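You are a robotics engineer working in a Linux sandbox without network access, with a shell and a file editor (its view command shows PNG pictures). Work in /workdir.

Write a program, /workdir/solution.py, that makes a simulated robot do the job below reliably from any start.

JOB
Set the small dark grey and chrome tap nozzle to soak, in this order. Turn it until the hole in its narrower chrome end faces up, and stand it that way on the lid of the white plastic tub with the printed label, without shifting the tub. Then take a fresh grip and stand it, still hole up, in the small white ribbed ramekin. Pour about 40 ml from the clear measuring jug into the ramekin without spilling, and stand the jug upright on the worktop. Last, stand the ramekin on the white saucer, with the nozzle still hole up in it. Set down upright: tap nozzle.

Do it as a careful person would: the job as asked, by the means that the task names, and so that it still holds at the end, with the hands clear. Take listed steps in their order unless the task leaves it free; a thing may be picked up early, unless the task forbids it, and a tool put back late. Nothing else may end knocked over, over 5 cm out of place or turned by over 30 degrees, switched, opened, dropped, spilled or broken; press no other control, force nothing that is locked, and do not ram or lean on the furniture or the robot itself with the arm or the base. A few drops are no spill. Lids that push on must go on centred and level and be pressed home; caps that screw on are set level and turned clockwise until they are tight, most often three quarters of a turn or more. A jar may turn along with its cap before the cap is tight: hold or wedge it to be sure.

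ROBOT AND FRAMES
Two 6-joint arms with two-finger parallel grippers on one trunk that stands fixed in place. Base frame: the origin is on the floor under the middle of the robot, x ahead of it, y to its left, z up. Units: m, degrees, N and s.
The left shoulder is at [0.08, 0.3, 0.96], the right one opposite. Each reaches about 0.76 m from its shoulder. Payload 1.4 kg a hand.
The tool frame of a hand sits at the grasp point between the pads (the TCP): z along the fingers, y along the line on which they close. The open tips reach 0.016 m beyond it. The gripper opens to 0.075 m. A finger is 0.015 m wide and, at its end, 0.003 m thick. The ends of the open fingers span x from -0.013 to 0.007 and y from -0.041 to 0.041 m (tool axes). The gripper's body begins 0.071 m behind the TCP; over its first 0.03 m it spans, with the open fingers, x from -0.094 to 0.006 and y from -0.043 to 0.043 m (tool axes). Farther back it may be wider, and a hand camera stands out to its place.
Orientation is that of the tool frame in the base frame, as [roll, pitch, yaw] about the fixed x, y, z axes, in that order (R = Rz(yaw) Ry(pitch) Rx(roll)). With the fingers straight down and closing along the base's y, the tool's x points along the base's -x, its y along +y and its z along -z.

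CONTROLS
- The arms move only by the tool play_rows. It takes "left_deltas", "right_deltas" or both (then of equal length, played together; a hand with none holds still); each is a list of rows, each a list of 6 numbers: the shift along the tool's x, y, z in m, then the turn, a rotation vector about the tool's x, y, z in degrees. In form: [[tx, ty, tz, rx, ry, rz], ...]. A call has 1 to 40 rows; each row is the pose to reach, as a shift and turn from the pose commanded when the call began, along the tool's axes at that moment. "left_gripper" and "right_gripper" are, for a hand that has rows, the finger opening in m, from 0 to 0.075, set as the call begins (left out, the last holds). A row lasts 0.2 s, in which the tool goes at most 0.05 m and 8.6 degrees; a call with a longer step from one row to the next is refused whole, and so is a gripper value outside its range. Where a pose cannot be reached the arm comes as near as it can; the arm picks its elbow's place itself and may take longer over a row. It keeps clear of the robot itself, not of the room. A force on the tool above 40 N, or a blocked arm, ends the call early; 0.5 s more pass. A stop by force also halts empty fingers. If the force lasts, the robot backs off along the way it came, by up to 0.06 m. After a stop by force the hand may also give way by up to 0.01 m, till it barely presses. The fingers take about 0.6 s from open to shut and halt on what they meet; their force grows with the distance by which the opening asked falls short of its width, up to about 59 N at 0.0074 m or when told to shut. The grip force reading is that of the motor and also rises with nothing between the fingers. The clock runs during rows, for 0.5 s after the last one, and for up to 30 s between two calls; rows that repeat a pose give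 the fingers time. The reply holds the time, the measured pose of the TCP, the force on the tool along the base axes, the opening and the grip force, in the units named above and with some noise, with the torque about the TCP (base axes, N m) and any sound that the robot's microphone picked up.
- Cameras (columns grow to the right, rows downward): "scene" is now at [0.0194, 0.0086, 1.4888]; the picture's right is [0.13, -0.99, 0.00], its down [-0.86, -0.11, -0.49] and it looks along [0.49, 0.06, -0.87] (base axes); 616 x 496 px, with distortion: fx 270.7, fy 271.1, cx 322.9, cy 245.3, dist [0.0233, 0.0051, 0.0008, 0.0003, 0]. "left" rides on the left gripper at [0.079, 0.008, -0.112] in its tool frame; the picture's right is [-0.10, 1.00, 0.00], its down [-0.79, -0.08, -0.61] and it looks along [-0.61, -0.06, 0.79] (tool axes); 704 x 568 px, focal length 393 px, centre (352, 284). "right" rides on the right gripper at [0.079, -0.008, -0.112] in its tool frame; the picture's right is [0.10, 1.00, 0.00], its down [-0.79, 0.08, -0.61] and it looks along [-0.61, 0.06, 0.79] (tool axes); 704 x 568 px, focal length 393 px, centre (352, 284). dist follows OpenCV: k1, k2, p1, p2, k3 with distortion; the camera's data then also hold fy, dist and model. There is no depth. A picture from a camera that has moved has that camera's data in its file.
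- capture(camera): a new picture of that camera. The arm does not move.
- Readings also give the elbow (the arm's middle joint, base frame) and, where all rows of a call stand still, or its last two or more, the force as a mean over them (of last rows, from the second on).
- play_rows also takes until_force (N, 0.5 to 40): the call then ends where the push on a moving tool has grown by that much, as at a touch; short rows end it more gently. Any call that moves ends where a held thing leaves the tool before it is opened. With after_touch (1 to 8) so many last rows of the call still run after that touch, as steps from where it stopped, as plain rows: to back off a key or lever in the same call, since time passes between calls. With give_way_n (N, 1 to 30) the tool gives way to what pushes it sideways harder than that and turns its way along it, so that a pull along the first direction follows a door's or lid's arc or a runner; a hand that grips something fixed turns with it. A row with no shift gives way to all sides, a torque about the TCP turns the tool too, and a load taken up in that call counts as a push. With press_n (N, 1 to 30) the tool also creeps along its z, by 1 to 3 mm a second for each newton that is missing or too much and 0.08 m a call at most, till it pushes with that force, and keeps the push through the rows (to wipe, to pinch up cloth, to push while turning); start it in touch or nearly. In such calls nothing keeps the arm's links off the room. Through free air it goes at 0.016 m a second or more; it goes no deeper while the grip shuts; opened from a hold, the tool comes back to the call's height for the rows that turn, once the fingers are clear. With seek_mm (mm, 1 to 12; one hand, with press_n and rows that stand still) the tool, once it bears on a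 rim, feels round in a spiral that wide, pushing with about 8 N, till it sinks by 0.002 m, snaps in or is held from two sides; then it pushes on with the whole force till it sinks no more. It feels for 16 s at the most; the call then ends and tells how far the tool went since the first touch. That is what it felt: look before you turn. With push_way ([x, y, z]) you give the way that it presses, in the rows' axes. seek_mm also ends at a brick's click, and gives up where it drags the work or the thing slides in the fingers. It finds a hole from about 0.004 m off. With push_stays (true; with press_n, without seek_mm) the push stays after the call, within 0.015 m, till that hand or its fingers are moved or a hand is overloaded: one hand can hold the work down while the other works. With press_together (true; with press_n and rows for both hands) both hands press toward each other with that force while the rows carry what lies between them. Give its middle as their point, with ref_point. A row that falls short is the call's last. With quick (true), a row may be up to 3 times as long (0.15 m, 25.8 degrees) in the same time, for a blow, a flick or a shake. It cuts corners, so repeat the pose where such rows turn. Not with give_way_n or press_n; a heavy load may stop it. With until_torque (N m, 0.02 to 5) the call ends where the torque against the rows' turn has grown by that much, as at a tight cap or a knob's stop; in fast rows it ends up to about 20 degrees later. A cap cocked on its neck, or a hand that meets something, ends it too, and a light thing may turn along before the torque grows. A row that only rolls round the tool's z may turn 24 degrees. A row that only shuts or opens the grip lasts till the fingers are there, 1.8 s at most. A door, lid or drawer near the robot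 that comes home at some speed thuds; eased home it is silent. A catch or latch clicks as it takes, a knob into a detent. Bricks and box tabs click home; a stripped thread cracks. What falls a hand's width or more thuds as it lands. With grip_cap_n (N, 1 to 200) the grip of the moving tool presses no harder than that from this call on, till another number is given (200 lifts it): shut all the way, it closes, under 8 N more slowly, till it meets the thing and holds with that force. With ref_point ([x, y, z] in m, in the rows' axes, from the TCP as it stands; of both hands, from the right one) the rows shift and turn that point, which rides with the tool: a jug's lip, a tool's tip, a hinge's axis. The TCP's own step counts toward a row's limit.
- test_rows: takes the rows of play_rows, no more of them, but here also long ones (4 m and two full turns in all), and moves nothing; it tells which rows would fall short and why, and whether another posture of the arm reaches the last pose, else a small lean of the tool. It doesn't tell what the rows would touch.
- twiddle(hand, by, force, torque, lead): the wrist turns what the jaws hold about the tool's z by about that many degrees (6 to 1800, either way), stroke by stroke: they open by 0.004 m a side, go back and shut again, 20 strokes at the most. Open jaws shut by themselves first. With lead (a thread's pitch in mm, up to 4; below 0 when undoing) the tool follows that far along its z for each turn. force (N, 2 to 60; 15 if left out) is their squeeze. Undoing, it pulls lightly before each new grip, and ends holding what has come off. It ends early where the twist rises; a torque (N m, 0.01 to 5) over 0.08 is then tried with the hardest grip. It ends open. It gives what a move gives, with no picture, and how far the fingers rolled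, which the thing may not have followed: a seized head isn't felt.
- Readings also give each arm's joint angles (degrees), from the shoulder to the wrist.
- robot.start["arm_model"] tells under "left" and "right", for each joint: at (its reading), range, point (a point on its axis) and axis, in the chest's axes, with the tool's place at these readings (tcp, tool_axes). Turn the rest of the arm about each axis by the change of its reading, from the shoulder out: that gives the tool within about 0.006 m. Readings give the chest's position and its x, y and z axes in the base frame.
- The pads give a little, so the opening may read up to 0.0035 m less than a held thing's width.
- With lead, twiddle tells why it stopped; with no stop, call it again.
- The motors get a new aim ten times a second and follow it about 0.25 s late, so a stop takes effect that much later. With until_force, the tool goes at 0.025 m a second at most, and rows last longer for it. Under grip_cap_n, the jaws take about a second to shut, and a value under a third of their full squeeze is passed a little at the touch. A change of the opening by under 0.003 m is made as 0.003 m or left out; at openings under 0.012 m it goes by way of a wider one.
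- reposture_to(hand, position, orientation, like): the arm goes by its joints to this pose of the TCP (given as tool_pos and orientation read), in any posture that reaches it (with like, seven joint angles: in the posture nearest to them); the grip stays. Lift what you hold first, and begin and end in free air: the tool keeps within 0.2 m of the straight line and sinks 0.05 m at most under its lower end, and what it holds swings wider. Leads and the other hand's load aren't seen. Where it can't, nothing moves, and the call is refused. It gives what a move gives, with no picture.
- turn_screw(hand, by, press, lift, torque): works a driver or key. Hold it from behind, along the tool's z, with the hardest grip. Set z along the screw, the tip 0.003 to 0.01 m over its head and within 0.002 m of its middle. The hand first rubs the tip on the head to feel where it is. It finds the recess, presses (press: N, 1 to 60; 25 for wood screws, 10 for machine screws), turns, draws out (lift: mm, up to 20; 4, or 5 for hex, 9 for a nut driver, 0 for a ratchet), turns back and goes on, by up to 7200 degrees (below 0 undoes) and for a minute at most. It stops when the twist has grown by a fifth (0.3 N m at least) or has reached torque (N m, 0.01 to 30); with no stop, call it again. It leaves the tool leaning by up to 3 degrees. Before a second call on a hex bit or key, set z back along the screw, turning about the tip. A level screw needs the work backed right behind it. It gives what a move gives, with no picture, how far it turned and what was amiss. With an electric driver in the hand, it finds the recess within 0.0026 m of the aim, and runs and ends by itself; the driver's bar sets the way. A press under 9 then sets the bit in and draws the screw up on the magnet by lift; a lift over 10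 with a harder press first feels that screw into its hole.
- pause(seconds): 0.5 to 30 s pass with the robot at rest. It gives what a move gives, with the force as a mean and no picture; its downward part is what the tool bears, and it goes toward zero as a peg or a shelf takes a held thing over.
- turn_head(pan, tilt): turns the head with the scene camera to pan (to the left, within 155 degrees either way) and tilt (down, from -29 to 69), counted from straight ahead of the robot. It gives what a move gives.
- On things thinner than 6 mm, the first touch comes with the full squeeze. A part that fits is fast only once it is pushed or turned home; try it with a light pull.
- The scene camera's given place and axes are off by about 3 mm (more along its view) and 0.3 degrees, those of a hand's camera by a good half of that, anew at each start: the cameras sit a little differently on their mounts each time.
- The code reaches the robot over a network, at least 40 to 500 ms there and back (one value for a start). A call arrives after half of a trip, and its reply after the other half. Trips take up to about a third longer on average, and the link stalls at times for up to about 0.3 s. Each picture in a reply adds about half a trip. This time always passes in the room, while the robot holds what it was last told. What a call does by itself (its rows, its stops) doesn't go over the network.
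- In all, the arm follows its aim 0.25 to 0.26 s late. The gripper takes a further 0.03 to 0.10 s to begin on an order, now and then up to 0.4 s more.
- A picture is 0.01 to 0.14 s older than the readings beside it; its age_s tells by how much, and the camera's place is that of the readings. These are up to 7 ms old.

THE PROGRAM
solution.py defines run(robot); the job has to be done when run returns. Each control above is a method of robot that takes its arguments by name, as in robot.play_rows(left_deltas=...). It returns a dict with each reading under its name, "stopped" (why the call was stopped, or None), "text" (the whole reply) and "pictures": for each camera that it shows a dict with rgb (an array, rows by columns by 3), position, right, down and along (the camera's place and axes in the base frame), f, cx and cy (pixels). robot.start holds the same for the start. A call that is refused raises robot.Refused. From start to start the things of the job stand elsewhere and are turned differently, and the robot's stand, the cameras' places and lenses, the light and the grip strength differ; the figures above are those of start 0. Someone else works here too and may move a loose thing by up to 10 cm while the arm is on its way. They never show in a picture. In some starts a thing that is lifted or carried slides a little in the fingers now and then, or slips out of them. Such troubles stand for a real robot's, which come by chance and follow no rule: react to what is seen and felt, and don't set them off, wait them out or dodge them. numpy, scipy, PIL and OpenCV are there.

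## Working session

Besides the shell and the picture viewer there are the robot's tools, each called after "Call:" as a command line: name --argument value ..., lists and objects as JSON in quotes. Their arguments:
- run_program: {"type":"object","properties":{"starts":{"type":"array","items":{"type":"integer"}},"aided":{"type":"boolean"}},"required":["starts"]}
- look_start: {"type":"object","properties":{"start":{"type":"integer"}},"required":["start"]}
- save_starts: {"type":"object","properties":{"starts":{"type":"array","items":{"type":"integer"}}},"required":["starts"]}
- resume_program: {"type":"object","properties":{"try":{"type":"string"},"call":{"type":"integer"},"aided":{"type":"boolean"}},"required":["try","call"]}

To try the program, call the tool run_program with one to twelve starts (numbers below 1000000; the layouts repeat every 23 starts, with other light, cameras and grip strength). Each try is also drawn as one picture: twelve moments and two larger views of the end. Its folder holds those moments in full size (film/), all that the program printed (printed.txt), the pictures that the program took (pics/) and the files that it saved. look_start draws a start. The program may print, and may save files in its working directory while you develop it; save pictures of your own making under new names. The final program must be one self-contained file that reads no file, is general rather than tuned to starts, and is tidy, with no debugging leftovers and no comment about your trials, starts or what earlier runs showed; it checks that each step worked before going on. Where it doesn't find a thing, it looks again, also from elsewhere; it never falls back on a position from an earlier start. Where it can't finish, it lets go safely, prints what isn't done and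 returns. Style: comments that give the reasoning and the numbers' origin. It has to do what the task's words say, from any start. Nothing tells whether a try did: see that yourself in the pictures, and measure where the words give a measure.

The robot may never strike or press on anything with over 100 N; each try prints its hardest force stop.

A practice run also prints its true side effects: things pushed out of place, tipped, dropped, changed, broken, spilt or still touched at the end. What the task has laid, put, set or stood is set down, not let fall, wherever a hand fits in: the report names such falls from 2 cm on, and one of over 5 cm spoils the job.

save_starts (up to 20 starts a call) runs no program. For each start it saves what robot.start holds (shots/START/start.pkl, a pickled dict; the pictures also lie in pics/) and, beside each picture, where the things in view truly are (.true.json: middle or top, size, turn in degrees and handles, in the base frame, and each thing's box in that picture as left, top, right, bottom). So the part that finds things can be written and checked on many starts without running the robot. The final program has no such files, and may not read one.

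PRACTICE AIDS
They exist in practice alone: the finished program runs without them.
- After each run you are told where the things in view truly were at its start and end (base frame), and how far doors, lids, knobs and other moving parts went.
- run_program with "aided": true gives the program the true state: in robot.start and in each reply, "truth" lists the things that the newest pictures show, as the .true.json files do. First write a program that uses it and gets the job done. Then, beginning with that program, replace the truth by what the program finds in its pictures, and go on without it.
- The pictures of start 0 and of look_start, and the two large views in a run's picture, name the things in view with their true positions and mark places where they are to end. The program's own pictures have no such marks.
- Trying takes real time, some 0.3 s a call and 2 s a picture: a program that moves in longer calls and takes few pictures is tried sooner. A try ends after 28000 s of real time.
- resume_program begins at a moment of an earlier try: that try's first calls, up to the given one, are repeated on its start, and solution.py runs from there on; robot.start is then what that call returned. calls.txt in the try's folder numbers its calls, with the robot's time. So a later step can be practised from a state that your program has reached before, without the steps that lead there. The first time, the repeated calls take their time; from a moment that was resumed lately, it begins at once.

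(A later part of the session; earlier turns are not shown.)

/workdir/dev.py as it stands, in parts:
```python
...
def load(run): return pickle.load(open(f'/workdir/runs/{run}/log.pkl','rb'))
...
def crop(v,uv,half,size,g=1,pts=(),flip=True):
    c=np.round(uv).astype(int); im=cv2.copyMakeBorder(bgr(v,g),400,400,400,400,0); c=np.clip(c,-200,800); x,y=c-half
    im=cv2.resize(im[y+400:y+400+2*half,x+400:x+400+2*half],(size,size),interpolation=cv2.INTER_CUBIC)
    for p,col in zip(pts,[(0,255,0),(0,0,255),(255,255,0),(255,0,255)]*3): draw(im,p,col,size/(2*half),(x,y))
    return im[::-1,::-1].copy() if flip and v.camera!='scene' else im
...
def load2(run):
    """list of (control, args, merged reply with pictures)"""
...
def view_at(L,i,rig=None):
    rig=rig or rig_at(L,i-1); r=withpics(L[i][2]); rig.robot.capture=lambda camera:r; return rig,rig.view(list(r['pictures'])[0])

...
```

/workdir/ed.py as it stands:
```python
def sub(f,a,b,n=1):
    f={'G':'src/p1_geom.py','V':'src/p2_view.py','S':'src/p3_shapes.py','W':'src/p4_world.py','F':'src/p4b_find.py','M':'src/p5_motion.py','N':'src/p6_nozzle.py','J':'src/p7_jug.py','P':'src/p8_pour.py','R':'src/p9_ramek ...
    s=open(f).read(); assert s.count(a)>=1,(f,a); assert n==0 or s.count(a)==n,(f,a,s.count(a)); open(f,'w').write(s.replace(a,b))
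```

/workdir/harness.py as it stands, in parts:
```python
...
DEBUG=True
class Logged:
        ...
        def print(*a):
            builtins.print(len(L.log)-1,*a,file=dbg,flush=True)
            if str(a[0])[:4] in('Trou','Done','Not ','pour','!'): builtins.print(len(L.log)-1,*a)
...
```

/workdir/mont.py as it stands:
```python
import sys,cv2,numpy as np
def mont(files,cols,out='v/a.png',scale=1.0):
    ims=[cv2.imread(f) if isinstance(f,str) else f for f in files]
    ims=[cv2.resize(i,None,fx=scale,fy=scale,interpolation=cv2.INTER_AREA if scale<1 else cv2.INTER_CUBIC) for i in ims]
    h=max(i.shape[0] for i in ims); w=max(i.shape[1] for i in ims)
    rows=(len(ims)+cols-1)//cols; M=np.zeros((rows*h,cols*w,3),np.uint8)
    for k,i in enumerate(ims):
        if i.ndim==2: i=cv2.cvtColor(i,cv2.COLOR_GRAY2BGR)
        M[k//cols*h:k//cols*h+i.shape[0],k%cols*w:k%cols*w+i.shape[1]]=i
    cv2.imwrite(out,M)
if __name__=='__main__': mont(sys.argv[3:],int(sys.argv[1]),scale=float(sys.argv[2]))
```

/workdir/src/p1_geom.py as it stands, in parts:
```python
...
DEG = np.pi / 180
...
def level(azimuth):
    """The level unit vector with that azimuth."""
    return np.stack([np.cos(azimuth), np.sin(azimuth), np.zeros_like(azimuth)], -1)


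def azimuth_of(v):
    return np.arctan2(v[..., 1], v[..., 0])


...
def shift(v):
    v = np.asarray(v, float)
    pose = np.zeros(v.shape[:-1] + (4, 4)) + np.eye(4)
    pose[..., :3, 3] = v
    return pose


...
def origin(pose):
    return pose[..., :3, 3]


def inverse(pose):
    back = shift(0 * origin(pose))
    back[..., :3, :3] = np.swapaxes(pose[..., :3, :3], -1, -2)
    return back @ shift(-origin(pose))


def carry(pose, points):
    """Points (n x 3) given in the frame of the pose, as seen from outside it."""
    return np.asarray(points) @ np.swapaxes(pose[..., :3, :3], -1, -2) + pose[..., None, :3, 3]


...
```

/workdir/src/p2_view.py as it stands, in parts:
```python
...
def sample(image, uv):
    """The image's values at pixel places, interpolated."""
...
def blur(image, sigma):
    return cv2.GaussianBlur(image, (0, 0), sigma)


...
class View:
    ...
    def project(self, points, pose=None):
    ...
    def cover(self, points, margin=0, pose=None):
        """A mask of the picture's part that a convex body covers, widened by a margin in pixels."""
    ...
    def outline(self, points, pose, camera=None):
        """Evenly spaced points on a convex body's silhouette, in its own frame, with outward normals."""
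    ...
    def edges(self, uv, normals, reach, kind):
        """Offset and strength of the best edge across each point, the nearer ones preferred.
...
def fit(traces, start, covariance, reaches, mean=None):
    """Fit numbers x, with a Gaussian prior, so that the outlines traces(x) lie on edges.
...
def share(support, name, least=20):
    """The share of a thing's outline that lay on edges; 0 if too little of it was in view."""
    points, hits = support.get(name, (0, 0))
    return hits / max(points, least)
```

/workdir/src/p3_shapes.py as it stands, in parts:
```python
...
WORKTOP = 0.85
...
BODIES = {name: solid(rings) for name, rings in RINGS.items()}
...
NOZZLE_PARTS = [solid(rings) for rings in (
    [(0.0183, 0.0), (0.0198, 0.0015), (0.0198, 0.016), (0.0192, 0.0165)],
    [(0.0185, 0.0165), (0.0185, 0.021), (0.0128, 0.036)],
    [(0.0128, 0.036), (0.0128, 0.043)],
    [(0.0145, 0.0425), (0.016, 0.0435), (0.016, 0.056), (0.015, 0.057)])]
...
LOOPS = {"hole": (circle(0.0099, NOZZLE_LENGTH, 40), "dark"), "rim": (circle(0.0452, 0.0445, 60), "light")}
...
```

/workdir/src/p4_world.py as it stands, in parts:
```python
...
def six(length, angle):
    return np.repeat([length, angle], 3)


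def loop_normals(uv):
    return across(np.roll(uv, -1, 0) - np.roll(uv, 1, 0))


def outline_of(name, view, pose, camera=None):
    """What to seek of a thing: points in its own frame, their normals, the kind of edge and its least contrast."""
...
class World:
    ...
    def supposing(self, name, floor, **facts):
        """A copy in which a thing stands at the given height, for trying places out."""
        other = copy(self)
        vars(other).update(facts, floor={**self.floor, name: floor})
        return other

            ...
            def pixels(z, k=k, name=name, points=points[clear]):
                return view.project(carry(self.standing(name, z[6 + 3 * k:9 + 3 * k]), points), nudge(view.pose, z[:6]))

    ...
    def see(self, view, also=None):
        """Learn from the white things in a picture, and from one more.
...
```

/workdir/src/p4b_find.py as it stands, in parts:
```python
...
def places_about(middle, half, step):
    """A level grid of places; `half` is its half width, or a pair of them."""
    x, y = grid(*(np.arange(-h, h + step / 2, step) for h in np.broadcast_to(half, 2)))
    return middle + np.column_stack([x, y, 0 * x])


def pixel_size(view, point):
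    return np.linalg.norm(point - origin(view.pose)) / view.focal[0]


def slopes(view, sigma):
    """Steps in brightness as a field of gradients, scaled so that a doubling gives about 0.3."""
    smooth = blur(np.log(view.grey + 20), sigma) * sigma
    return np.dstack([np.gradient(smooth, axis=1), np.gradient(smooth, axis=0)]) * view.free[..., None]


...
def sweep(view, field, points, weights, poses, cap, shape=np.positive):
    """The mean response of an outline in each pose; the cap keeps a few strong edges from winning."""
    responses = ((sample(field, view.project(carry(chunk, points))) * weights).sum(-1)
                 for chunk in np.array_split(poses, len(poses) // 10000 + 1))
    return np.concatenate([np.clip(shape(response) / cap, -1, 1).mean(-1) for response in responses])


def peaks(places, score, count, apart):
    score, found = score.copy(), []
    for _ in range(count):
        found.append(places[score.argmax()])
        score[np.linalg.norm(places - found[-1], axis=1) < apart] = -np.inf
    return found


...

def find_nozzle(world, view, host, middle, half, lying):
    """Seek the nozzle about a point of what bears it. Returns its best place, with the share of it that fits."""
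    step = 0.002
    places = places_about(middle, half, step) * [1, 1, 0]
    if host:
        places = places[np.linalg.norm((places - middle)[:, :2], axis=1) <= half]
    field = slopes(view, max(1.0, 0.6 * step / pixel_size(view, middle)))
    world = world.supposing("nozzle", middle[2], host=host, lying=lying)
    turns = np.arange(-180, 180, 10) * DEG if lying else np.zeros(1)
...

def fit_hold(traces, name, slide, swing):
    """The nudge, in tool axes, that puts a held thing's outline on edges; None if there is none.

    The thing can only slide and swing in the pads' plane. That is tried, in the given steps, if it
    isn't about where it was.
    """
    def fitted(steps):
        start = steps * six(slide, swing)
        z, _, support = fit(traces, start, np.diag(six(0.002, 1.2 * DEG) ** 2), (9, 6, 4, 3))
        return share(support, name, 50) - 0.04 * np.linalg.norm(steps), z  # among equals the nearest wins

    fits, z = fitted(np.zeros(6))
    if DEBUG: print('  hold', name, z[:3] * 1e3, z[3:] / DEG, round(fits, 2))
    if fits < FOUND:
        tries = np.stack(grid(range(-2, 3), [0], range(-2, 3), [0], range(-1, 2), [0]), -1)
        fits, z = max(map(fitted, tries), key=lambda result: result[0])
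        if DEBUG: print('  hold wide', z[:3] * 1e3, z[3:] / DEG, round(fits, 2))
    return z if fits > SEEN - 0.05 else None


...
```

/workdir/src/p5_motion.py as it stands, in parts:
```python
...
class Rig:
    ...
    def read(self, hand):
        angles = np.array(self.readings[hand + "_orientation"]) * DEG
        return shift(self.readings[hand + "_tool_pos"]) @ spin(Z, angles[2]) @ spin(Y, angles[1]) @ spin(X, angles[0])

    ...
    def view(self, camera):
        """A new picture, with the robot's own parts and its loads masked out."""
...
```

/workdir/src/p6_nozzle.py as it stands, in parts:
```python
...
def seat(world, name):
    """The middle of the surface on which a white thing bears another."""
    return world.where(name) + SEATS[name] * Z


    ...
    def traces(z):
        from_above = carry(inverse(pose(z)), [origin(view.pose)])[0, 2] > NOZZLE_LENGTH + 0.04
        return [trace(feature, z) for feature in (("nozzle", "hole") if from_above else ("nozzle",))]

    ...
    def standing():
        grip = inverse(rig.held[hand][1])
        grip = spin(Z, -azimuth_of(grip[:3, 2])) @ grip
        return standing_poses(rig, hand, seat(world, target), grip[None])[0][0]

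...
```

View /workdir/v/a.png

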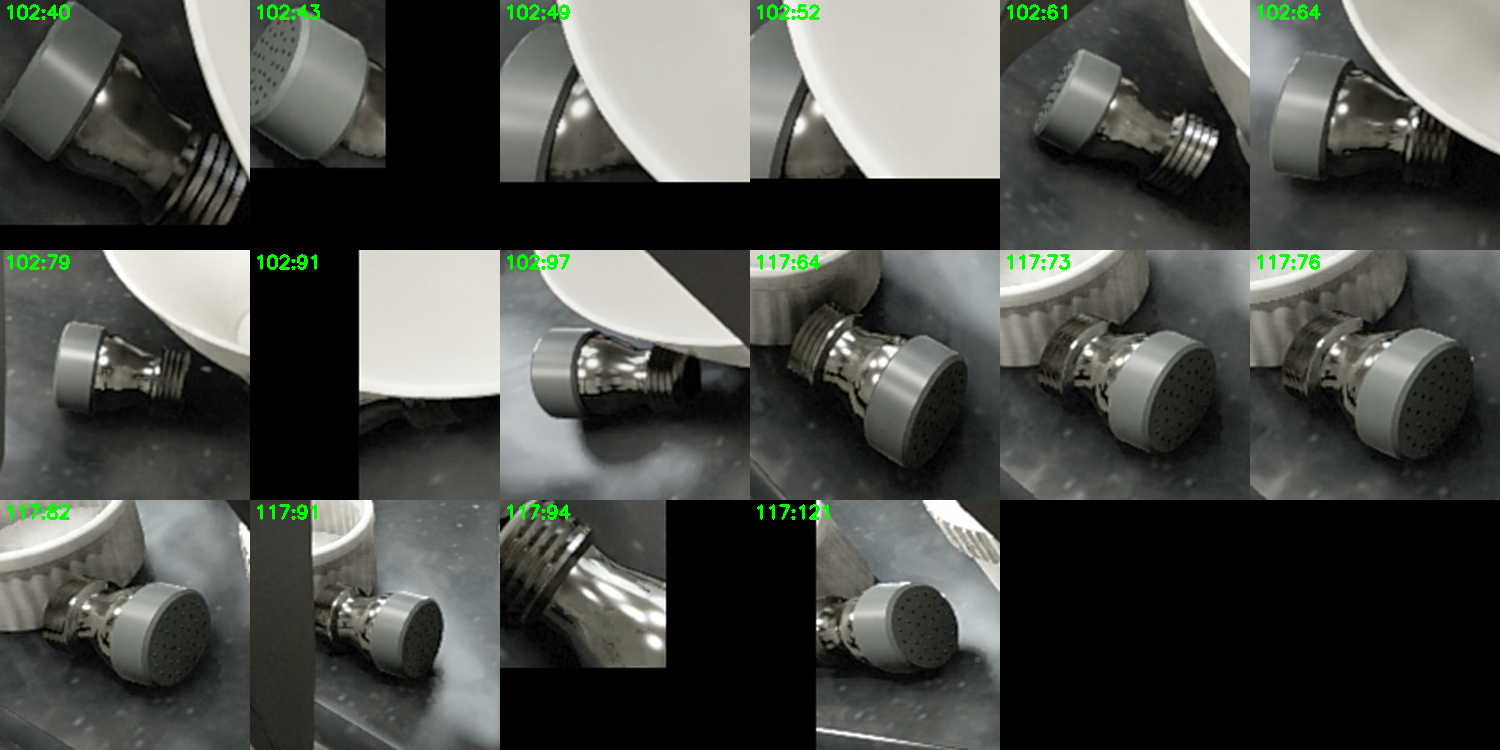

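```bash
cd /workdir && cat > x.py <<'EOF'
from ed import sub
sub('W','''    # The nozzle's cone mirrors its ground, so only the band and the thread have sure edges.
    whole = sum(view.cover(carry(pose, part[::3]), 0, camera) for part in NOZZLE_PARTS)
    points, normals = map(np.vstack, zip(*(view.outline(NOZZLE_PARTS[k], pose, camera) for k in (0, -1))))
    outer = sample(whole, view.project(carry(pose, points), camera) + 2 * normals) == 0
    return points[outer], normals[outer], "either", 8.0
''','''    if name == "band":  # the side of it that faces the camera
        eye = origin(inverse(pose) @ (view.pose if camera is None else camera))
        arc = 0.0198 * level(azimuth_of(eye) + np.linspace(-1, 1, 18) * (np.pi / 2 - 0.0198 / np.linalg.norm(eye)))
        rises = np.linspace(0.0012, 0.0163, 7)[:, None] * Z
        loop = np.vstack([arc[1:-1] + rises[0], arc[-1] + rises, arc[-2:0:-1] + rises[-1], arc[0] + rises[::-1]])
        return loop, -loop_normals(view.project(carry(pose, loop), camera)), "light", 6.0
    # The nozzle's cone mirrors its ground, so only the band and the thread have sure edges.
    parts = NOZZLE_PARTS[-1:] if name == "thread" else NOZZLE_PARTS[::3]
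    whole = sum(view.cover(carry(pose, part[::3]), 0, camera) for part in NOZZLE_PARTS)
    points, normals = map(np.vstack, zip(*(view.outline(part, pose, camera) for part in parts)))
    outer = sample(whole, view.project(carry(pose, points), camera) + 2 * normals) == 0
    return points[outer], normals[outer], "either", 8.0
''')
sub('W','''    def feature(self, name):
        """What a thing is known by."""
        if name == "nozzle" and self.host == "ramekin" and not self.lying:
            return "hole"  # the ramekin's wall hides most of the rest
        if name == "ramekin" and self.floor.get(name, WORKTOP) > WORKTOP:
            return "rim"  # white on the white saucer, only this stands out
        return name
''','''    def features(self, name):
        """The outlines that a thing is known by."""
        if name == "nozzle" and self.host == "ramekin" and not self.lying:
            return ["hole", "thread"]  # the ramekin's wall hides most of the rest
        if name == "nozzle" and self.host is None and self.lying:
            return ["band"]  # the chrome is lost against the dark worktop
        if name == "ramekin" and self.floor.get(name, WORKTOP) > WORKTOP:
            return ["rim"]  # white on the white saucer, only this stands out
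        return [name]
''')
sub('W','''        for k, name in enumerate(names):
            points, normals, kind, contrast = outline_of(self.feature(name), view, poses[name], camera)
''','''        for k, name, feature in ((k, name, f) for k, name in enumerate(names) for f in self.features(name)):
            points, normals, kind, contrast = outline_of(feature, view, poses[name], camera)
''')
sub('W','(self.feature(name), other) ==','(feature, other) ==')
sub('W','if self.feature(name) == "rim" else','if feature == "rim" else')
sub('R','world.feature("ramekin") != "rim" or np','np')
sub('R','seat(world, "saucer")) > 0.02:','seat(world, "saucer")) > 0.02:')
sub('F','''        points, normals, _, _ = outline_of(world.feature("nozzle"), view, pose)
        every = slice(None, None, len(points) // 40 + 1)
        poses = world.standing("nozzle", places + angle * Z)
        scores.append(sweep(view, field, points[every], normals[every], poses, 0.1, np.abs))
''','''        poses = world.standing("nozzle", places + angle * Z)
        scores.append(0)
        for feature in world.features("nozzle"):
            points, normals, kind, _ = outline_of(feature, view, pose)
            every = slice(None, None, len(points) // 40 + 1)
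            shape = {"either": np.abs, "light": np.negative, "dark": np.positive}[kind]
            scores[-1] += sweep(view, field, points[every], normals[every], poses, 0.1, shape)
''')
sub('F','''        part = LOOPS["hole"][0] if world.feature("nozzle") == "hole" else BODIES["nozzle"][::4]
        inside = view.grey[view.cover(carry(world.standing("nozzle", z[6:]), part)) & view.free > 0]
        if share(support, "nozzle", 36) > best[0] and np.mean(inside < 0.7 * white) > 0.5:
            best = share(support, "nozzle", 36), z[6:]
    return best
''','''        pose = world.standing("nozzle", z[6:])
        part = NOZZLE_PARTS[-1] if "thread" in world.features("nozzle") else BODIES["nozzle"]
        inside = view.grey[view.cover(carry(pose, part[::4])) & view.free > 0]
        fits = share(support, "nozzle", 36)
        if "band" in world.features("nozzle"):
            chrome = view.cover(carry(pose, np.vstack(NOZZLE_PARTS[1:])[::4])) & view.free & (1 - view.cover(carry(pose, NOZZLE_PARTS[0][::4]), 3)) > 0
            band = view.cover(carry(pose, outline_of("band", view, pose)[0]), -3) & view.free > 0
            busy = np.linalg.norm(slopes(view, 1.0), axis=-1)
            if DEBUG > 1 and chrome.any() and band.any(): print('    ', origin(pose @ shift(.029 * Z)), round(z[8] / DEG), round(fits, 2), support, 'busy', np.mean(busy[chrome] > .06).round(2), np.mean(busy[band] > .06).round(2), 'band', (np.median(view.grey[band]) / white).round(2), np.mean(inside < 0.7 * white).round(2))
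        if fits > best[0] and len(inside) and np.mean(inside < 0.7 * white) > 0.5:
            best = fits, z[6:]
    return best
''')
EOF
python3 x.py && cat > t59.py <<'EOF'
from dev import *
import dev
dev.DEBUG=int(sys.argv[1]); C={}
for run,i,c,vis in pickle.load(open('wtviews.pkl','rb')):
    if sys.argv[2:] and f'{run[-3:]}:{i}' not in sys.argv[2:]: continue
    L=C.setdefault(run,None) or load2(run)[0]; C[run]=L
    line=[l for l in open(f'runs/{run}/dbg.txt') if l.startswith(f'{i} nozzle None')]
    if not line: continue
    mid=np.array(line[0].split('[')[1].split(']')[0].split(),float)
    rig,v=view_at(L,i); W=rig.world; W.floor.pop('nozzle',None); W.see(v)
    t0=time.time(); f,p=find_nozzle(W,v,None,mid,.09,True)
    P=W.supposing('nozzle',mid[2],host=None,lying=True).standing('nozzle',p) if p is not None else np.eye(4)
    print(run[-3:],i,vis,'in' if np.abs(c-mid)[:2].max()<.09 else '  ',round(f,2),((origin(P@shift(.029*Z))-c)*1e3).round(),p is not None and round(p[2]/DEG),round(time.time()-t0,1))
EOF
python3 t59.py 1; python3 t59.py 2 117:64 117:82 117:91 102:61 102:64 102:79 102:97
```

```text
102 40 True in 0.48 [-0.  1.  1.] -85 2.2
102 61 True    0.48 [-69. 142.   1.] 116 1.8
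102 64 True in 0.59 [-0. -0.  1.] -90 2.4
102 67 False    0.22 [180. 117.   1.] -55 1.6
102 70 False    0.0 [-500.  222. -839.] False 1.6
102 79 True    0.37 [-170. -141.    1.] -136 1.9
102 82 False    0.11 [226. -24.   1.] 99 1.6
102 85 False    0.46 [-99. 223.   1.] 111 1.8
102 88 False    0.26 [116. 256.   1.] 101 1.8
102 91 True    0.17 [  11. -177.    1.] -78 1.8
102 94 False    0.44 [ 13. 340.   1.] -34 1.5
102 97 True    0.37 [-131. -225.    1.] 7 1.5
102 100 False    0.39 [  83. -192.    1.] -98 1.4
102 103 False    0.43 [-103.  351.    1.] 118 1.5
102 106 False    0.52 [ 56. 396.   1.] -35 1.6
102 109 False    0.22 [ -13. -419.    1.] 123 1.9
102 112 False    0.65 [-65. 502.   1.] 147 2.0
102 115 False    0.45 [-156. -282.    1.] -88 1.6
102 118 False    0.46 [ 157. -398.    1.] 88 1.6
117 64 True in 0.67 [-2. -0.  1.] 99 2.1
117 79 False    0.52 [-155.  -11.    1.] -180 2.1
117 82 True    0.5 [  53. -158.    1.] -74 1.7
117 85 False    0.52 [78. 60.  1.] -16 1.6
117 88 False    0.48 [93. 66.  1.] 145 1.7
117 91 True    0.5 [-35. -64.   1.] 155 1.9
117 94 True    0.5 [-83.  49.   1.] -87 2.5
117 97 False    0.24 [254. -89.   1.] 96 1.6
117 100 False    0.43 [227. 115.   1.] -178 1.7
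117 109 False    0.29 [  56. -342.    1.] 158 1.9
117 112 False    0.59 [ 81. 214.   1.] -43 1.7
117 121 True    0.39 [ -85. -384.    1.] 35 1.8
117 124 False    0.13 [ 263. -250.    1.] -99 1.7
117 127 False    0.39 [-32. 183.   1.] -80 1.6
117 130 False    0.2 [ 116. -470.    1.] -126 1.6
117 133 False    0.43 [-121. -463.    1.] -114 1.7
     [ 0.4212 -0.0857  0.8687] 118 0.41 {'nozzle': (46, 19)} busy 0.1 0.14 band 0.29 1.0
     [ 0.4313 -0.0803  0.8687] 116 0.48 {'nozzle': (46, 22)} busy 0.09 0.13 band 0.35 1.0
     [ 0.3541 -0.0615  0.8687] -182 0.28 {'nozzle': (46, 13)} busy 0.03 0.52 band 0.61 0.93
     [ 0.4421 -0.1171  0.8687] -58 0.3 {'nozzle': (46, 14)} busy 0.04 0.17 band 0.31 1.0
     [ 0.4291 -0.1241  0.8687] -58 0.39 {'nozzle': (46, 18)} busy 0.04 0.18 band 0.15 1.0
     [ 0.4424 -0.0717  0.8687] 123 0.33 {'nozzle': (46, 15)} busy 0.17 0.0 band 0.35 1.0
102 61 True    0.48 [-69. 142.   1.] 116 1.9
     [ 0.4996 -0.2225  0.8687] -90 0.59 {'nozzle': (46, 27)} busy 0.44 0.24 band 0.37 0.88
     [ 0.5077 -0.2121  0.8687] -13 0.26 {'nozzle': (46, 12)} busy 0.34 0.37 band 0.28 0.83
     [ 0.5113 -0.2038  0.8687] -33 0.39 {'nozzle': (46, 18)} busy 0.35 0.2 band 0.45 0.85
     [ 0.4669 -0.2273  0.8687] 175 0.37 {'nozzle': (46, 17)} busy 0.03 0.49 band 0.1 0.99
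     [ 0.4863 -0.2237  0.8687] -79 0.48 {'nozzle': (46, 22)} busy 0.35 0.25 band 0.21 0.96
     [ 0.5009 -0.2137  0.8687] 22 0.3 {'nozzle': (46, 14)} busy 0.41 0.48 band 0.15 0.94
102 64 True in 0.59 [-0. -0.  1.] -90 1.7
     [ 0.3303 -0.363   0.8687] -136 0.37 {'nozzle': (46, 17)} busy 0.04 0.25 band 0.38 0.98
     [ 0.3638 -0.1954  0.8687] -29 0.37 {'nozzle': (46, 17)} busy 0.29 0.03 band 0.44 0.99
     [ 0.4229 -0.2598  0.8687] -159 0.11 {'nozzle': (46, 5)} busy 0.01 0.0 band 0.15 1.0
     [ 0.3577 -0.2009  0.8687] -179 0.24 {'nozzle': (46, 11)} busy 0.06 0.42 band 0.26 0.99
     [ 0.3401 -0.3663  0.8687] 111 0.35 {'nozzle': (46, 16)} busy 0.15 0.31 band 0.39 0.98
     [ 0.3658 -0.3539  0.8687] -22 0.24 {'nozzle': (46, 11)} busy 0.08 0.14 band 0.36 0.98
102 79 True    0.37 [-170. -141.    1.] -136 1.8
     [ 0.3499 -0.4183  0.8687] 70 0.33 {'nozzle': (46, 15)} busy 0.19 0.0 band 0.4 0.99
     [ 0.3302 -0.4263  0.8687] -162 0.3 {'nozzle': (46, 14)} busy 0.06 0.18 band 0.36 0.99
     [ 0.3687 -0.4473  0.8687] 7 0.37 {'nozzle': (46, 17)} busy 0.05 0.13 band 0.39 0.98
     [ 0.3326 -0.3866  0.8687] -176 0.28 {'nozzle': (46, 13)} busy 0.05 0.06 band 0.4 0.82
     [ 0.3468 -0.4167  0.8687] -82 0.3 {'nozzle': (46, 14)} busy 0.14 0.14 band 0.44 0.98
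     [ 0.332  -0.4493  0.8687] -177 0.33 {'nozzle': (46, 15)} busy 0.06 0.12 band 0.39 0.99
102 97 True    0.37 [-131. -225.    1.] 7 1.6
     [ 0.4402 -0.0245  0.8687] -79 0.57 {'nozzle': (46, 26)} busy 0.06 0.36 band 0.38 0.98
     [0.4323 0.0122 0.8687] 99 0.67 {'nozzle': (46, 31)} busy 0.61 0.41 band 0.31 0.95
     [0.4478 0.0115 0.8687] 9 0.39 {'nozzle': (46, 18)} busy 0.27 0.57 band 0.37 0.95
     [0.4093 0.0024 0.8687] -155 0.43 {'nozzle': (46, 20)} busy 0.14 0.66 band 0.36 0.96
     [0.445  0.0021 0.8687] -21 0.46 {'nozzle': (46, 21)} busy 0.29 0.53 band 0.29 0.95
     [0.4103 0.0166 0.8687] 154 0.39 {'nozzle': (46, 18)} busy 0.15 0.45 band 0.29 0.97
117 64 True in 0.67 [-2. -0.  1.] 99 1.7
     [ 0.4325 -0.0583  0.8687] 138 0.46 {'nozzle': (46, 21)} busy 0.07 0.1 band 0.71 0.88
     [ 0.487  -0.1461  0.8687] -74 0.5 {'nozzle': (46, 23)} busy 0.0 0.58 band 0.3 1.0
     [ 0.4629 -0.0815  0.8687] -33 0.28 {'nozzle': (46, 13)} busy 0.54 0.11 band 0.7 0.85
     [ 0.5622 -0.0792  0.8687] 120 0.0 {} busy 0.0 0.03 band 0.99 0.04
     [ 0.4267 -0.0648  0.8687] 141 0.41 {'nozzle': (46, 19)} busy 0.05 0.09 band 0.69 0.9
     [ 0.4651 -0.0675  0.8687] -20 0.33 {'nozzle': (46, 15)} busy 0.53 0.32 band 0.71 0.74
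117 82 True    0.5 [  53. -158.    1.] -74 1.6
     [ 0.3986 -0.0524  0.8687] 157 0.48 {'nozzle': (46, 22)} busy 0.3 0.05 band 0.72 0.81
     [ 0.3797 -0.0728  0.8687] -173 0.43 {'nozzle': (46, 20)} busy 0.33 0.29 band 0.55 0.92
     [ 0.3991 -0.0518  0.8687] 155 0.5 {'nozzle': (46, 23)} busy 0.3 0.04 band 0.73 0.81
     [ 0.3913 -0.0577  0.8687] 168 0.41 {'nozzle': (46, 19)} busy 0.32 0.15 band 0.71 0.85
     [ 0.3813 -0.0679  0.8687] -176 0.37 {'nozzle': (46, 17)} busy 0.34 0.29 band 0.59 0.91
     [ 0.4144 -0.067   0.8687] 13 0.37 {'nozzle': (46, 17)} busy 0.26 0.23 band 0.45 0.76
117 91 True    0.5 [-35. -64.   1.] 155 1.9
```

```bash
cd /workdir && cat > t60.py <<'EOF'
from dev import *
import dev
dev.DEBUG=0; C={}; ims=[]
for run,i,c,vis in pickle.load(open('wtviews.pkl','rb')):
    if f'{run[-3:]}:{i}' not in '102:40 102:61 102:64 102:79 102:97 117:64 117:73 117:82 117:91 117:121'.split(): continue
    L=C.setdefault(run,None) or load2(run)[0]; C[run]=L
    rig,v=view_at(L,i); W=rig.world; W.floor.pop('nozzle',None); W.see(v)
    W2=W.supposing('nozzle',WORKTOP,host=None,lying=True); yaw=(-89 if run[-3:]=='102' else 99)*DEG
    z,_,sup=fit(lambda z: W2.traces(v,['nozzle'],z),np.r_[np.zeros(6),c[:2],yaw],np.diag(np.append(six(0.0005, 0.05 * DEG), [0.004, 0.004, 0.15]) ** 2),(6,4,3,3))
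    t=W2.traces(v,['nozzle'],z)[0]; uv=t.pixels(z); off,s=v.edges(uv,t.normals,3,t.kind); ok=(np.abs(off)<t.within)&(s>t.contrast)
    im=crop(v,v.project([c])[0],60,360,.6,[uv[ok],uv[~ok&(s>t.contrast)],uv[s<=t.contrast]]); cv2.putText(im,f'{run[-3:]}:{i} {sup["nozzle"]}',(4,18),0,.6,(0,255,0),2); ims.append(im)
    print(run,i,((z[6:8]-c[:2])*1e3).round(1),round(z[8]/DEG),np.percentile(v.grey[v.free>0],[10,50,95]))
mont(ims,5)
EOF
python3 t60.py
```

```text
022_start102 40 [-1.5 -0.3] -89 [ 17.3403  75.4841 221.1058]
022_start102 61 [0.4 0. ] -86 [ 27.6495  91.3484 230.306 ]
022_start102 64 [-0.3 -0.5] -90 [ 23.2013  54.3116 225.3424]
022_start102 79 [-0.3 -0.6] -89 [ 32.8255  97.726  240.6502]
022_start102 97 [ 0.3 -1.2] -95 [ 19.1927  76.9548 200.5409]
023_start117 64 [-1.4 -0.1] 99 [ 27.7378 105.0712 230.801 ]
023_start117 73 [-1.5 -0.3] 99 [ 20.4136  61.9487 230.8146]
023_start117 82 [-1.9 -0.4] 100 [ 16.6972  56.2059 224.1144]
023_start117 91 [-2.1 -0.6] 99 [ 28.367   78.4609 192.3588]
023_start117 121 [-3.9 -0.5] 98 [ 26.7913  79.9595 197.8981]
```

View /workdir/v/a.png

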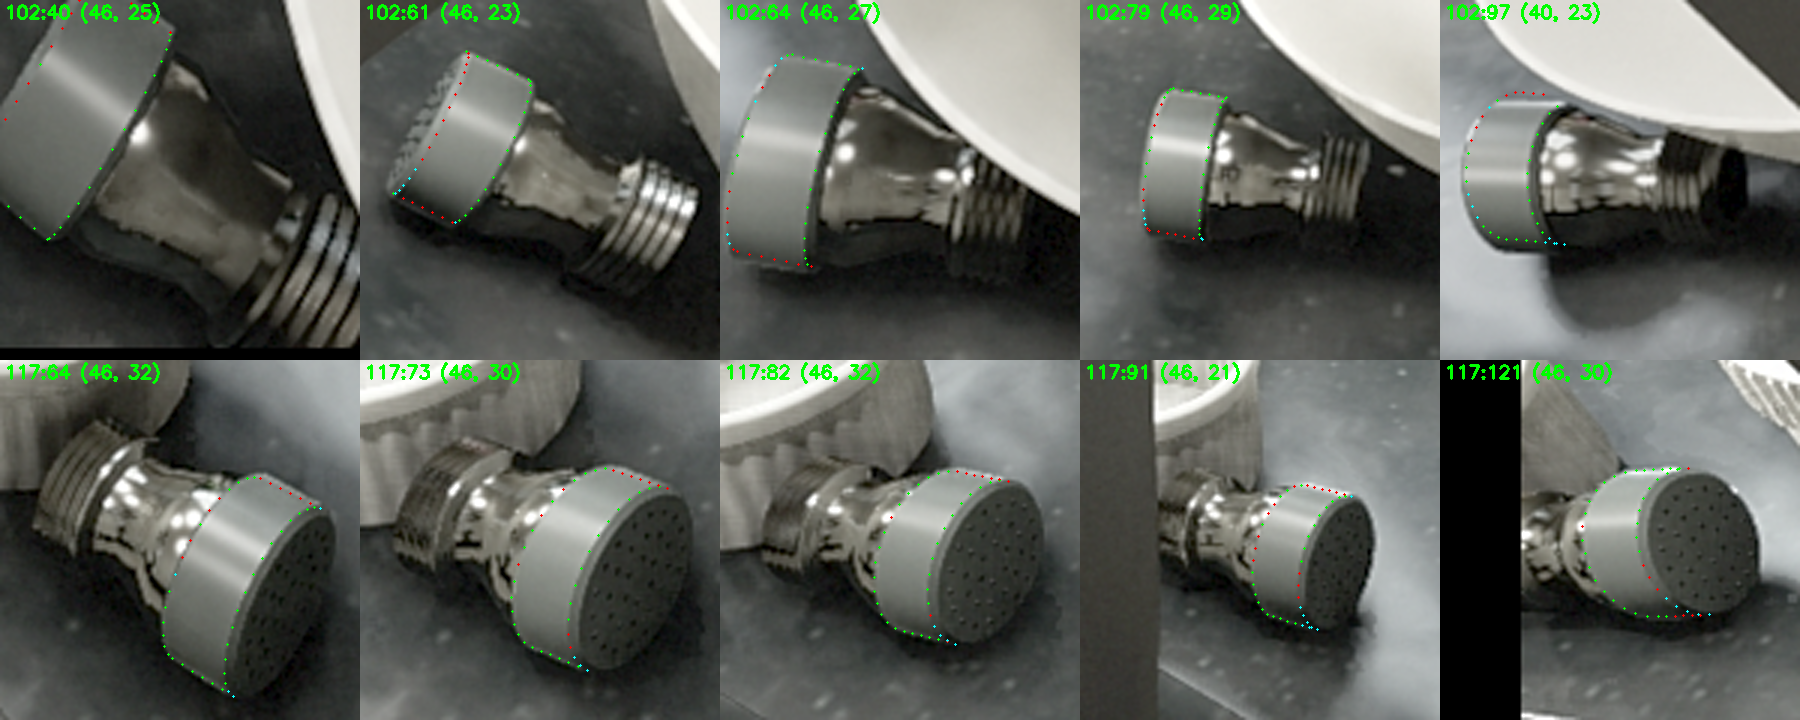

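```bash
cd /workdir && cat > t61.py <<'EOF'
from dev import *
import dev
dev.DEBUG=0; C={}; V=[]
for run,i,c,vis in pickle.load(open('wtviews.pkl','rb')):
    if f'{run[-3:]}:{i}' not in '102:40 102:61 102:64 102:79 102:97 117:64 117:73 117:82 117:91 117:121'.split(): continue
    L=C.setdefault(run,None) or load2(run)[0]; C[run]=L
    rig,v=view_at(L,i); W=rig.world; W.floor.pop('nozzle',None); W.see(v)
    V.append((v,W.supposing('nozzle',WORKTOP,host=None,lying=True),np.r_[np.zeros(6),c[:2],(-89 if run[-3:]=='102' else 99)*DEG]))
old=dev.outline_of
for R0,z0,R1,z1 in [(.0198,.0012,.0198,.0163)]+[(a,b,c,d) for a,b in((.0205,.001),(.0205,0),(.0195,0),(.0188,0),(.0195,-.0005)) for c,d in((.0205,.0165),(.021,.0165),(.0205,.017))]:
    def o(name,view,pose,camera=None):
        if name!='band': return old(name,view,pose,camera)
        eye = origin(inverse(pose) @ (view.pose if camera is None else camera))
        arc = level(azimuth_of(eye) + np.linspace(-1, 1, 18) * (np.pi / 2 - 0.0198 / np.linalg.norm(eye)))
        rises = np.linspace(0.002, z1-.001, 6)[:, None] * Z
        loop = np.vstack([R0*arc[1:-1] + z0*Z, R1*arc[-1] + rises, R1*arc[-2:0:-1] + z1*Z, R1*arc[0] + rises[::-1]])
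        return loop, -loop_normals(view.project(carry(pose, loop), camera)), "light", 6.0
    dev.outline_of=o
    s=[share(fit(lambda z: W2.traces(v,['nozzle'],z),st,np.diag(np.append(six(0.0005, 0.05 * DEG), [0.004, 0.004, 0.15]) ** 2),(6,4,3,3))[2],'nozzle') for v,W2,st in V]
    print(R0,z0,R1,z1,np.round(s,2),np.mean(s).round(2))
EOF
python3 t61.py
```

```text
0.0198 0.0012 0.0198 0.0163 [0.52 0.5  0.59 0.68 0.56 0.7  0.68 0.68 0.48 0.7 ] 0.61
0.0205 0.001 0.0205 0.0165 [0.64 0.59 0.75 0.7  0.55 0.84 0.82 0.77 0.61 0.64] 0.69
0.0205 0.001 0.021 0.0165 [0.5  0.55 0.73 0.7  0.48 0.86 0.75 0.8  0.64 0.64] 0.66
0.0205 0.001 0.0205 0.017 [0.93 0.7  0.73 0.7  0.52 0.8  0.77 0.77 0.66 0.61] 0.72
0.0205 0 0.0205 0.0165 [0.91 0.82 0.68 0.7  0.52 0.73 0.73 0.77 0.64 0.73] 0.72
0.0205 0 0.021 0.0165 [0.77 0.8  0.75 0.7  0.48 0.7  0.8  0.7  0.64 0.64] 0.7
0.0205 0 0.0205 0.017 [0.93 0.8  0.59 0.68 0.52 0.7  0.8  0.75 0.68 0.66] 0.71
0.0195 0 0.0205 0.0165 [0.95 0.84 0.7  0.73 0.58 0.73 0.8  0.73 0.73 0.7 ] 0.75
0.0195 0 0.021 0.0165 [0.82 0.84 0.7  0.7  0.61 0.73 0.68 0.73 0.7  0.75] 0.73
0.0195 0 0.0205 0.017 [0.95 0.82 0.7  0.73 0.51 0.73 0.77 0.75 0.68 0.75] 0.74
0.0188 0 0.0205 0.0165 [0.95 0.84 0.75 0.73 0.58 0.68 0.84 0.75 0.73 0.73] 0.76
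0.0188 0 0.021 0.0165 [0.8  0.82 0.73 0.73 0.53 0.68 0.82 0.73 0.66 0.7 ] 0.72
0.0188 0 0.0205 0.017 [0.95 0.82 0.73 0.73 0.61 0.68 0.82 0.73 0.7  0.73] 0.75
0.0195 -0.0005 0.0205 0.0165 [0.95 0.84 0.7  0.7  0.51 0.73 0.84 0.77 0.7  0.73] 0.75
0.0195 -0.0005 0.021 0.0165 [0.77 0.84 0.68 0.7  0.64 0.7  0.84 0.75 0.61 0.73] 0.73
0.0195 -0.0005 0.0205 0.017 [0.7  0.84 0.64 0.68 0.49 0.7  0.84 0.7  0.68 0.75] 0.7
```

```bash
cd /workdir && cat > x.py <<'EOF'
from ed import sub
import re
s=open('src/p4_world.py').read()
a=s.index('    if name == "band":'); b=s.index("    # The nozzle's cone mirrors")
s=s[:a]+'''    if name == "band":  # the side of it that faces the camera, as it shows against a dark ground
        eye = origin(inverse(pose) @ (view.pose if camera is None else camera))
        arc = level(azimuth_of(eye) + np.linspace(-1, 1, 18) * (np.pi / 2 - 0.02 / np.linalg.norm(eye)))
        rises = np.linspace(0.002, 0.0155, 6)[:, None] * Z
        loop = np.vstack([0.019 * arc[1:-1], 0.0205 * arc[-1] + rises,
                          0.0205 * arc[-2:0:-1] + 0.0165 * Z, 0.0205 * arc[0] + rises[::-1]])
        return loop, -loop_normals(view.project(carry(pose, loop), camera)), "light", 6.0
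'''+s[b:]
open('src/p4_world.py','w').write(s)
s=open('src/p4b_find.py').read()
a=s.index('def find_nozzle'); b=s.index("def fit_hold")
s=s[:a]+'''def glints(world, view):
    """How much of each pixel's surroundings is as full of small edges as chrome is."""
    busy = (np.linalg.norm(slopes(view, 1.0), axis=-1) > 0.06).astype(np.float32)
    for name in set(world.floor) - {"nozzle"}:
        busy *= 1 - view.cover(carry(world.pose(name), BODIES[name][::4]), 3)
    return blur(busy, 3)


def find_nozzle(world, view, host, middle, half, lying):
    """Seek the nozzle about a point of what bears it. Returns its best place, with the share of it that fits."""
    step = 0.002
    places = places_about(middle, half, step) * [1, 1, 0]
    if host:
        places = places[np.linalg.norm((places - middle)[:, :2], axis=1) <= half]
    field = slopes(view, max(1.0, 0.6 * step / pixel_size(view, middle)))
    world = world.supposing("nozzle", middle[2], host=host, lying=lying)
    features, busy = world.features("nozzle"), glints(world, view)

    def shine(poses):  # the band alone could be any light patch, and it looks the same end for end
        chrome = np.linspace(0.026, 0.05, 5)[:, None] * Z
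        return sample(busy, view.project(carry(poses, chrome))).mean(-1) if "band" in features else 1.0

    turns = np.arange(-180, 180, 10) * DEG if lying else np.zeros(1)
    scores = []
    for angle in turns:
        pose = world.standing("nozzle", np.append(middle[:2], angle))
        poses = world.standing("nozzle", places + angle * Z)
        scores.append(np.minimum(shine(poses), 0.4))
        for feature in features:
            points, normals, kind, _ = outline_of(feature, view, pose)
            every = slice(None, None, len(points) // 40 + 1)
            shape = {"either": np.abs, "light": np.negative, "dark": np.positive}[kind]
            scores[-1] = scores[-1] + sweep(view, field, points[every], normals[every], poses, 0.1, shape)
    # A turn counts as the way that it moves the nozzle's ends.
    trials = np.vstack([np.column_stack([places[:, :2], np.tile(0.02 * level(a)[:2], (len(places), 1))]) for a in turns])
    best, white = (0.0, None), np.percentile(view.grey[view.free > 0], 95)
    for trial in peaks(trials, np.concatenate(scores), 6, 0.008):
        start = np.concatenate([np.zeros(6), trial[:2], [azimuth_of(trial[2:])]])
        spread = np.diag(np.append(six(0.0005, 0.05 * DEG), [0.004, 0.004, 0.15]) ** 2)
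        z, _, support = fit(lambda z: world.traces(view, ["nozzle"], z), start, spread, (6, 4, 3, 3))
        pose = world.standing("nozzle", z[6:])
        fits = share(support, "nozzle", 36) * min(shine(pose) / 0.4, 1)
        # The lines of an empty white vessel may fit as well, but the nozzle is under half as bright.
        part = NOZZLE_PARTS[-1] if "thread" in features else BODIES["nozzle"]
        inside = view.grey[view.cover(carry(pose, part[::4])) & view.free > 0]
        if DEBUG > 1: print('    ', origin(pose @ shift(.029 * Z)), round(z[8] / DEG), round(fits, 2), support, 'shine', np.round(shine(pose), 2), np.mean(inside < 0.7 * white).round(2))
        if fits > best[0] and np.mean(inside < 0.7 * white) > 0.5:
            best = fits, z[6:]
    return best


'''+s[b:]
open('src/p4b_find.py','w').write(s)
EOF
python3 x.py; sed -i 's/^    mid=np.array(line/    mid=np.r_[c[:2]+[.03,-.04],WORKTOP] if vis else np.array(line/; s/if not line: continue/if not line and not vis: continue/' t59.py; python3 t59.py 1 2>&1 | grep -v Warn; python3 t59.py 2 117:64 117:91 102:40 102:64 102:79 102:97
```

```text
102 40 True in 0.98 [-1.  0.  1.] -88 2.4
102 43 True in 0.25 [-4.  5.  1.] -12 1.8
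102 49 True in 0.24 [-5. 16.  1.] 138 2.7
102 52 True in 0.18 [ 1. 37.  1.] 88 2.4
102 61 True in 0.84 [-1.  0.  1.] -88 1.7
102 64 True in 0.73 [-1. -0.  1.] -89 1.8
102 67 False    0.2 [ 59. 171.   1.] -101 1.7
102 70 False    0.18 [ 78. 207.   1.] -130 1.7
102 79 True in 0.73 [-1. -1.  1.] -88 2.0
102 82 False    0.0 [-500.  222. -839.] False 2.0
102 85 False    0.48 [-121.  213.    1.] 119 1.8
102 88 False    0.42 [223. 278.   1.] 111 2.0
102 91 True in 0.12 [-17. -17.   1.] 57 1.7
102 94 False    0.39 [  5. 378.   1.] -17 1.8
102 97 True in 0.52 [14.  8.  1.] 46 1.7
102 100 False    0.0 [  81. -192.    1.] -98 1.7
102 103 False    0.41 [-143.  453.    1.] 12 1.9
102 106 False    0.39 [161. 409.   1.] 57 1.7
102 109 False    0.05 [ -25. -426.    1.] 128 1.6
102 112 False    0.13 [-15. 555.   1.] -151 1.6
102 115 False    0.27 [-140. -270.    1.] -38 1.7
102 118 False    0.5 [ 166. -429.    1.] -36 1.8
117 64 True in 0.68 [-0.  1.  1.] 97 2.1
117 73 True in 0.84 [-0. -1.  1.] 97 1.9
117 76 True in 0.82 [ 1. -0.  1.] 92 1.7
117 79 False    0.43 [-13.  22.   1.] -50 2.3
117 82 True in 0.75 [-3.  0.  1.] 103 1.8
117 85 False    0.15 [-41.  97.   1.] -179 2.0
117 88 False    0.36 [260.  74.   1.] 58 1.7
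117 91 True in 0.73 [-2.  1.  1.] 101 2.1
117 94 True in 0.34 [14. 22.  1.] -73 2.2
117 97 False    0.07 [ 111. -123.    1.] -48 2.0
117 100 False    0.34 [201. 162.   1.] 21 2.1
117 109 False    0.16 [  84. -321.    1.] 121 2.0
117 112 False    0.27 [ 54. 210.   1.] 18 2.0
117 121 True in 0.8 [-11. -48.   1.] 135 2.1
117 124 False    0.04 [ 167. -261.    1.] 90 2.2
117 127 False    0.34 [-69. 215.   1.] 54 1.8
117 130 False    0.11 [  60. -411.    1.] -159 1.6
117 133 False    0.32 [-101. -474.    1.] -117 1.7
     [ 0.4989 -0.222   0.8687] -88 0.98 {'nozzle': (44, 43)} shine 0.58 0.99
     [ 0.5039 -0.2218  0.8687] -87 0.59 {'nozzle': (44, 26)} shine 0.41 0.96
     [ 0.5055 -0.2144  0.8687] -2 0.21 {'nozzle': (42, 9)} shine 0.59 0.99
     [ 0.5038 -0.2173  0.8687] -74 0.36 {'nozzle': (44, 16)} shine 0.39 0.97
     [ 0.494  -0.2258  0.8687] -103 0.34 {'nozzle': (44, 15)} shine 0.43 1.0
     [ 0.4931 -0.2221  0.8687] -89 0.55 {'nozzle': (44, 24)} shine 0.52 1.0
102 40 True in 0.98 [-1.  0.  1.] -88 2.1
     [ 0.4991 -0.2225  0.8687] -89 0.73 {'nozzle': (44, 32)} shine 0.72 0.88
     [ 0.5082 -0.2093  0.8687] 132 0.3 {'nozzle': (44, 13)} shine 0.42 0.78
     [ 0.5127 -0.2039  0.8687] -36 0.32 {'nozzle': (44, 14)} shine 0.45 0.84
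     [ 0.5006 -0.2147  0.8687] 123 0.27 {'nozzle': (44, 12)} shine 0.41 0.82
     [ 0.5186 -0.2189  0.8687] 70 0.27 {'nozzle': (44, 12)} shine 0.51 0.63
     [ 0.5013 -0.2109  0.8687] 25 0.32 {'nozzle': (44, 14)} shine 0.76 0.96
102 64 True in 0.73 [-1. -0.  1.] -89 1.9
     [ 0.5019 -0.2233  0.8687] -94 0.7 {'nozzle': (44, 31)} shine 0.7 0.96
     [ 0.5079 -0.223   0.8687] -96 0.57 {'nozzle': (44, 25)} shine 0.79 0.96
     [ 0.499  -0.2224  0.8687] -88 0.73 {'nozzle': (44, 32)} shine 0.64 0.96
     [ 0.5002 -0.1983  0.8687] 36 0.3 {'nozzle': (44, 13)} shine 0.53 0.96
     [ 0.5104 -0.2191  0.8687] -2 0.57 {'nozzle': (44, 25)} shine 0.55 0.95
     [ 0.5135 -0.2008  0.8687] 35 0.39 {'nozzle': (44, 21)} shine 0.32 0.96
102 79 True in 0.73 [-1. -1.  1.] -88 2.1
     [ 0.4739 -0.2159  0.8687] -170 0.43 {'nozzle': (44, 19)} shine 0.59 0.8
     [ 0.4985 -0.2215  0.8687] 20 0.32 {'nozzle': (44, 14)} shine 0.8 0.85
     [ 0.496  -0.2209  0.8687] 172 0.32 {'nozzle': (44, 14)} shine 0.45 0.77
     [ 0.5153 -0.2123  0.8687] 89 0.27 {'nozzle': (44, 12)} shine 0.78 0.65
     [ 0.5142 -0.2137  0.8687] 46 0.52 {'nozzle': (44, 23)} shine 0.66 0.74
     [ 0.4623 -0.2337  0.8687] -165 0.2 {'nozzle': (44, 12)} shine 0.3 0.95
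102 97 True in 0.52 [14.  8.  1.] 46 1.7
     [ 0.4452 -0.001   0.8687] -24 0.52 {'nozzle': (44, 23)} shine 0.55 0.96
     [0.4334 0.0137 0.8687] 97 0.68 {'nozzle': (44, 30)} shine 0.8 0.95
     [0.4324 0.0139 0.8687] 99 0.68 {'nozzle': (44, 30)} shine 0.77 0.95
     [0.4421 0.0198 0.8687] 31 0.41 {'nozzle': (44, 18)} shine 0.62 0.95
     [0.4485 0.018  0.8687] 17 0.5 {'nozzle': (44, 24)} shine 0.37 0.95
     [0.4483 0.0079 0.8687] -15 0.25 {'nozzle': (44, 18)} shine 0.24 0.95
117 64 True in 0.68 [-0.  1.  1.] 97 1.8
     [0.4318 0.0132 0.8687] 101 0.73 {'nozzle': (44, 32)} shine 0.48 0.88
     [0.4301 0.0131 0.8687] 104 0.68 {'nozzle': (44, 30)} shine 0.54 0.89
     [0.4428 0.0132 0.8687] 86 0.5 {'nozzle': (44, 22)} shine 0.42 0.86
     [ 0.4543 -0.001   0.8687] -40 0.54 {'nozzle': (44, 25)} shine 0.38 0.85
     [0.435  0.0191 0.8687] 36 0.58 {'nozzle': (35, 21)} shine 0.6 0.91
     [ 0.4477 -0.0162  0.8687] -63 0.24 {'nozzle': (44, 25)} shine 0.17 0.76
117 91 True in 0.73 [-2.  1.  1.] 101 1.8
```

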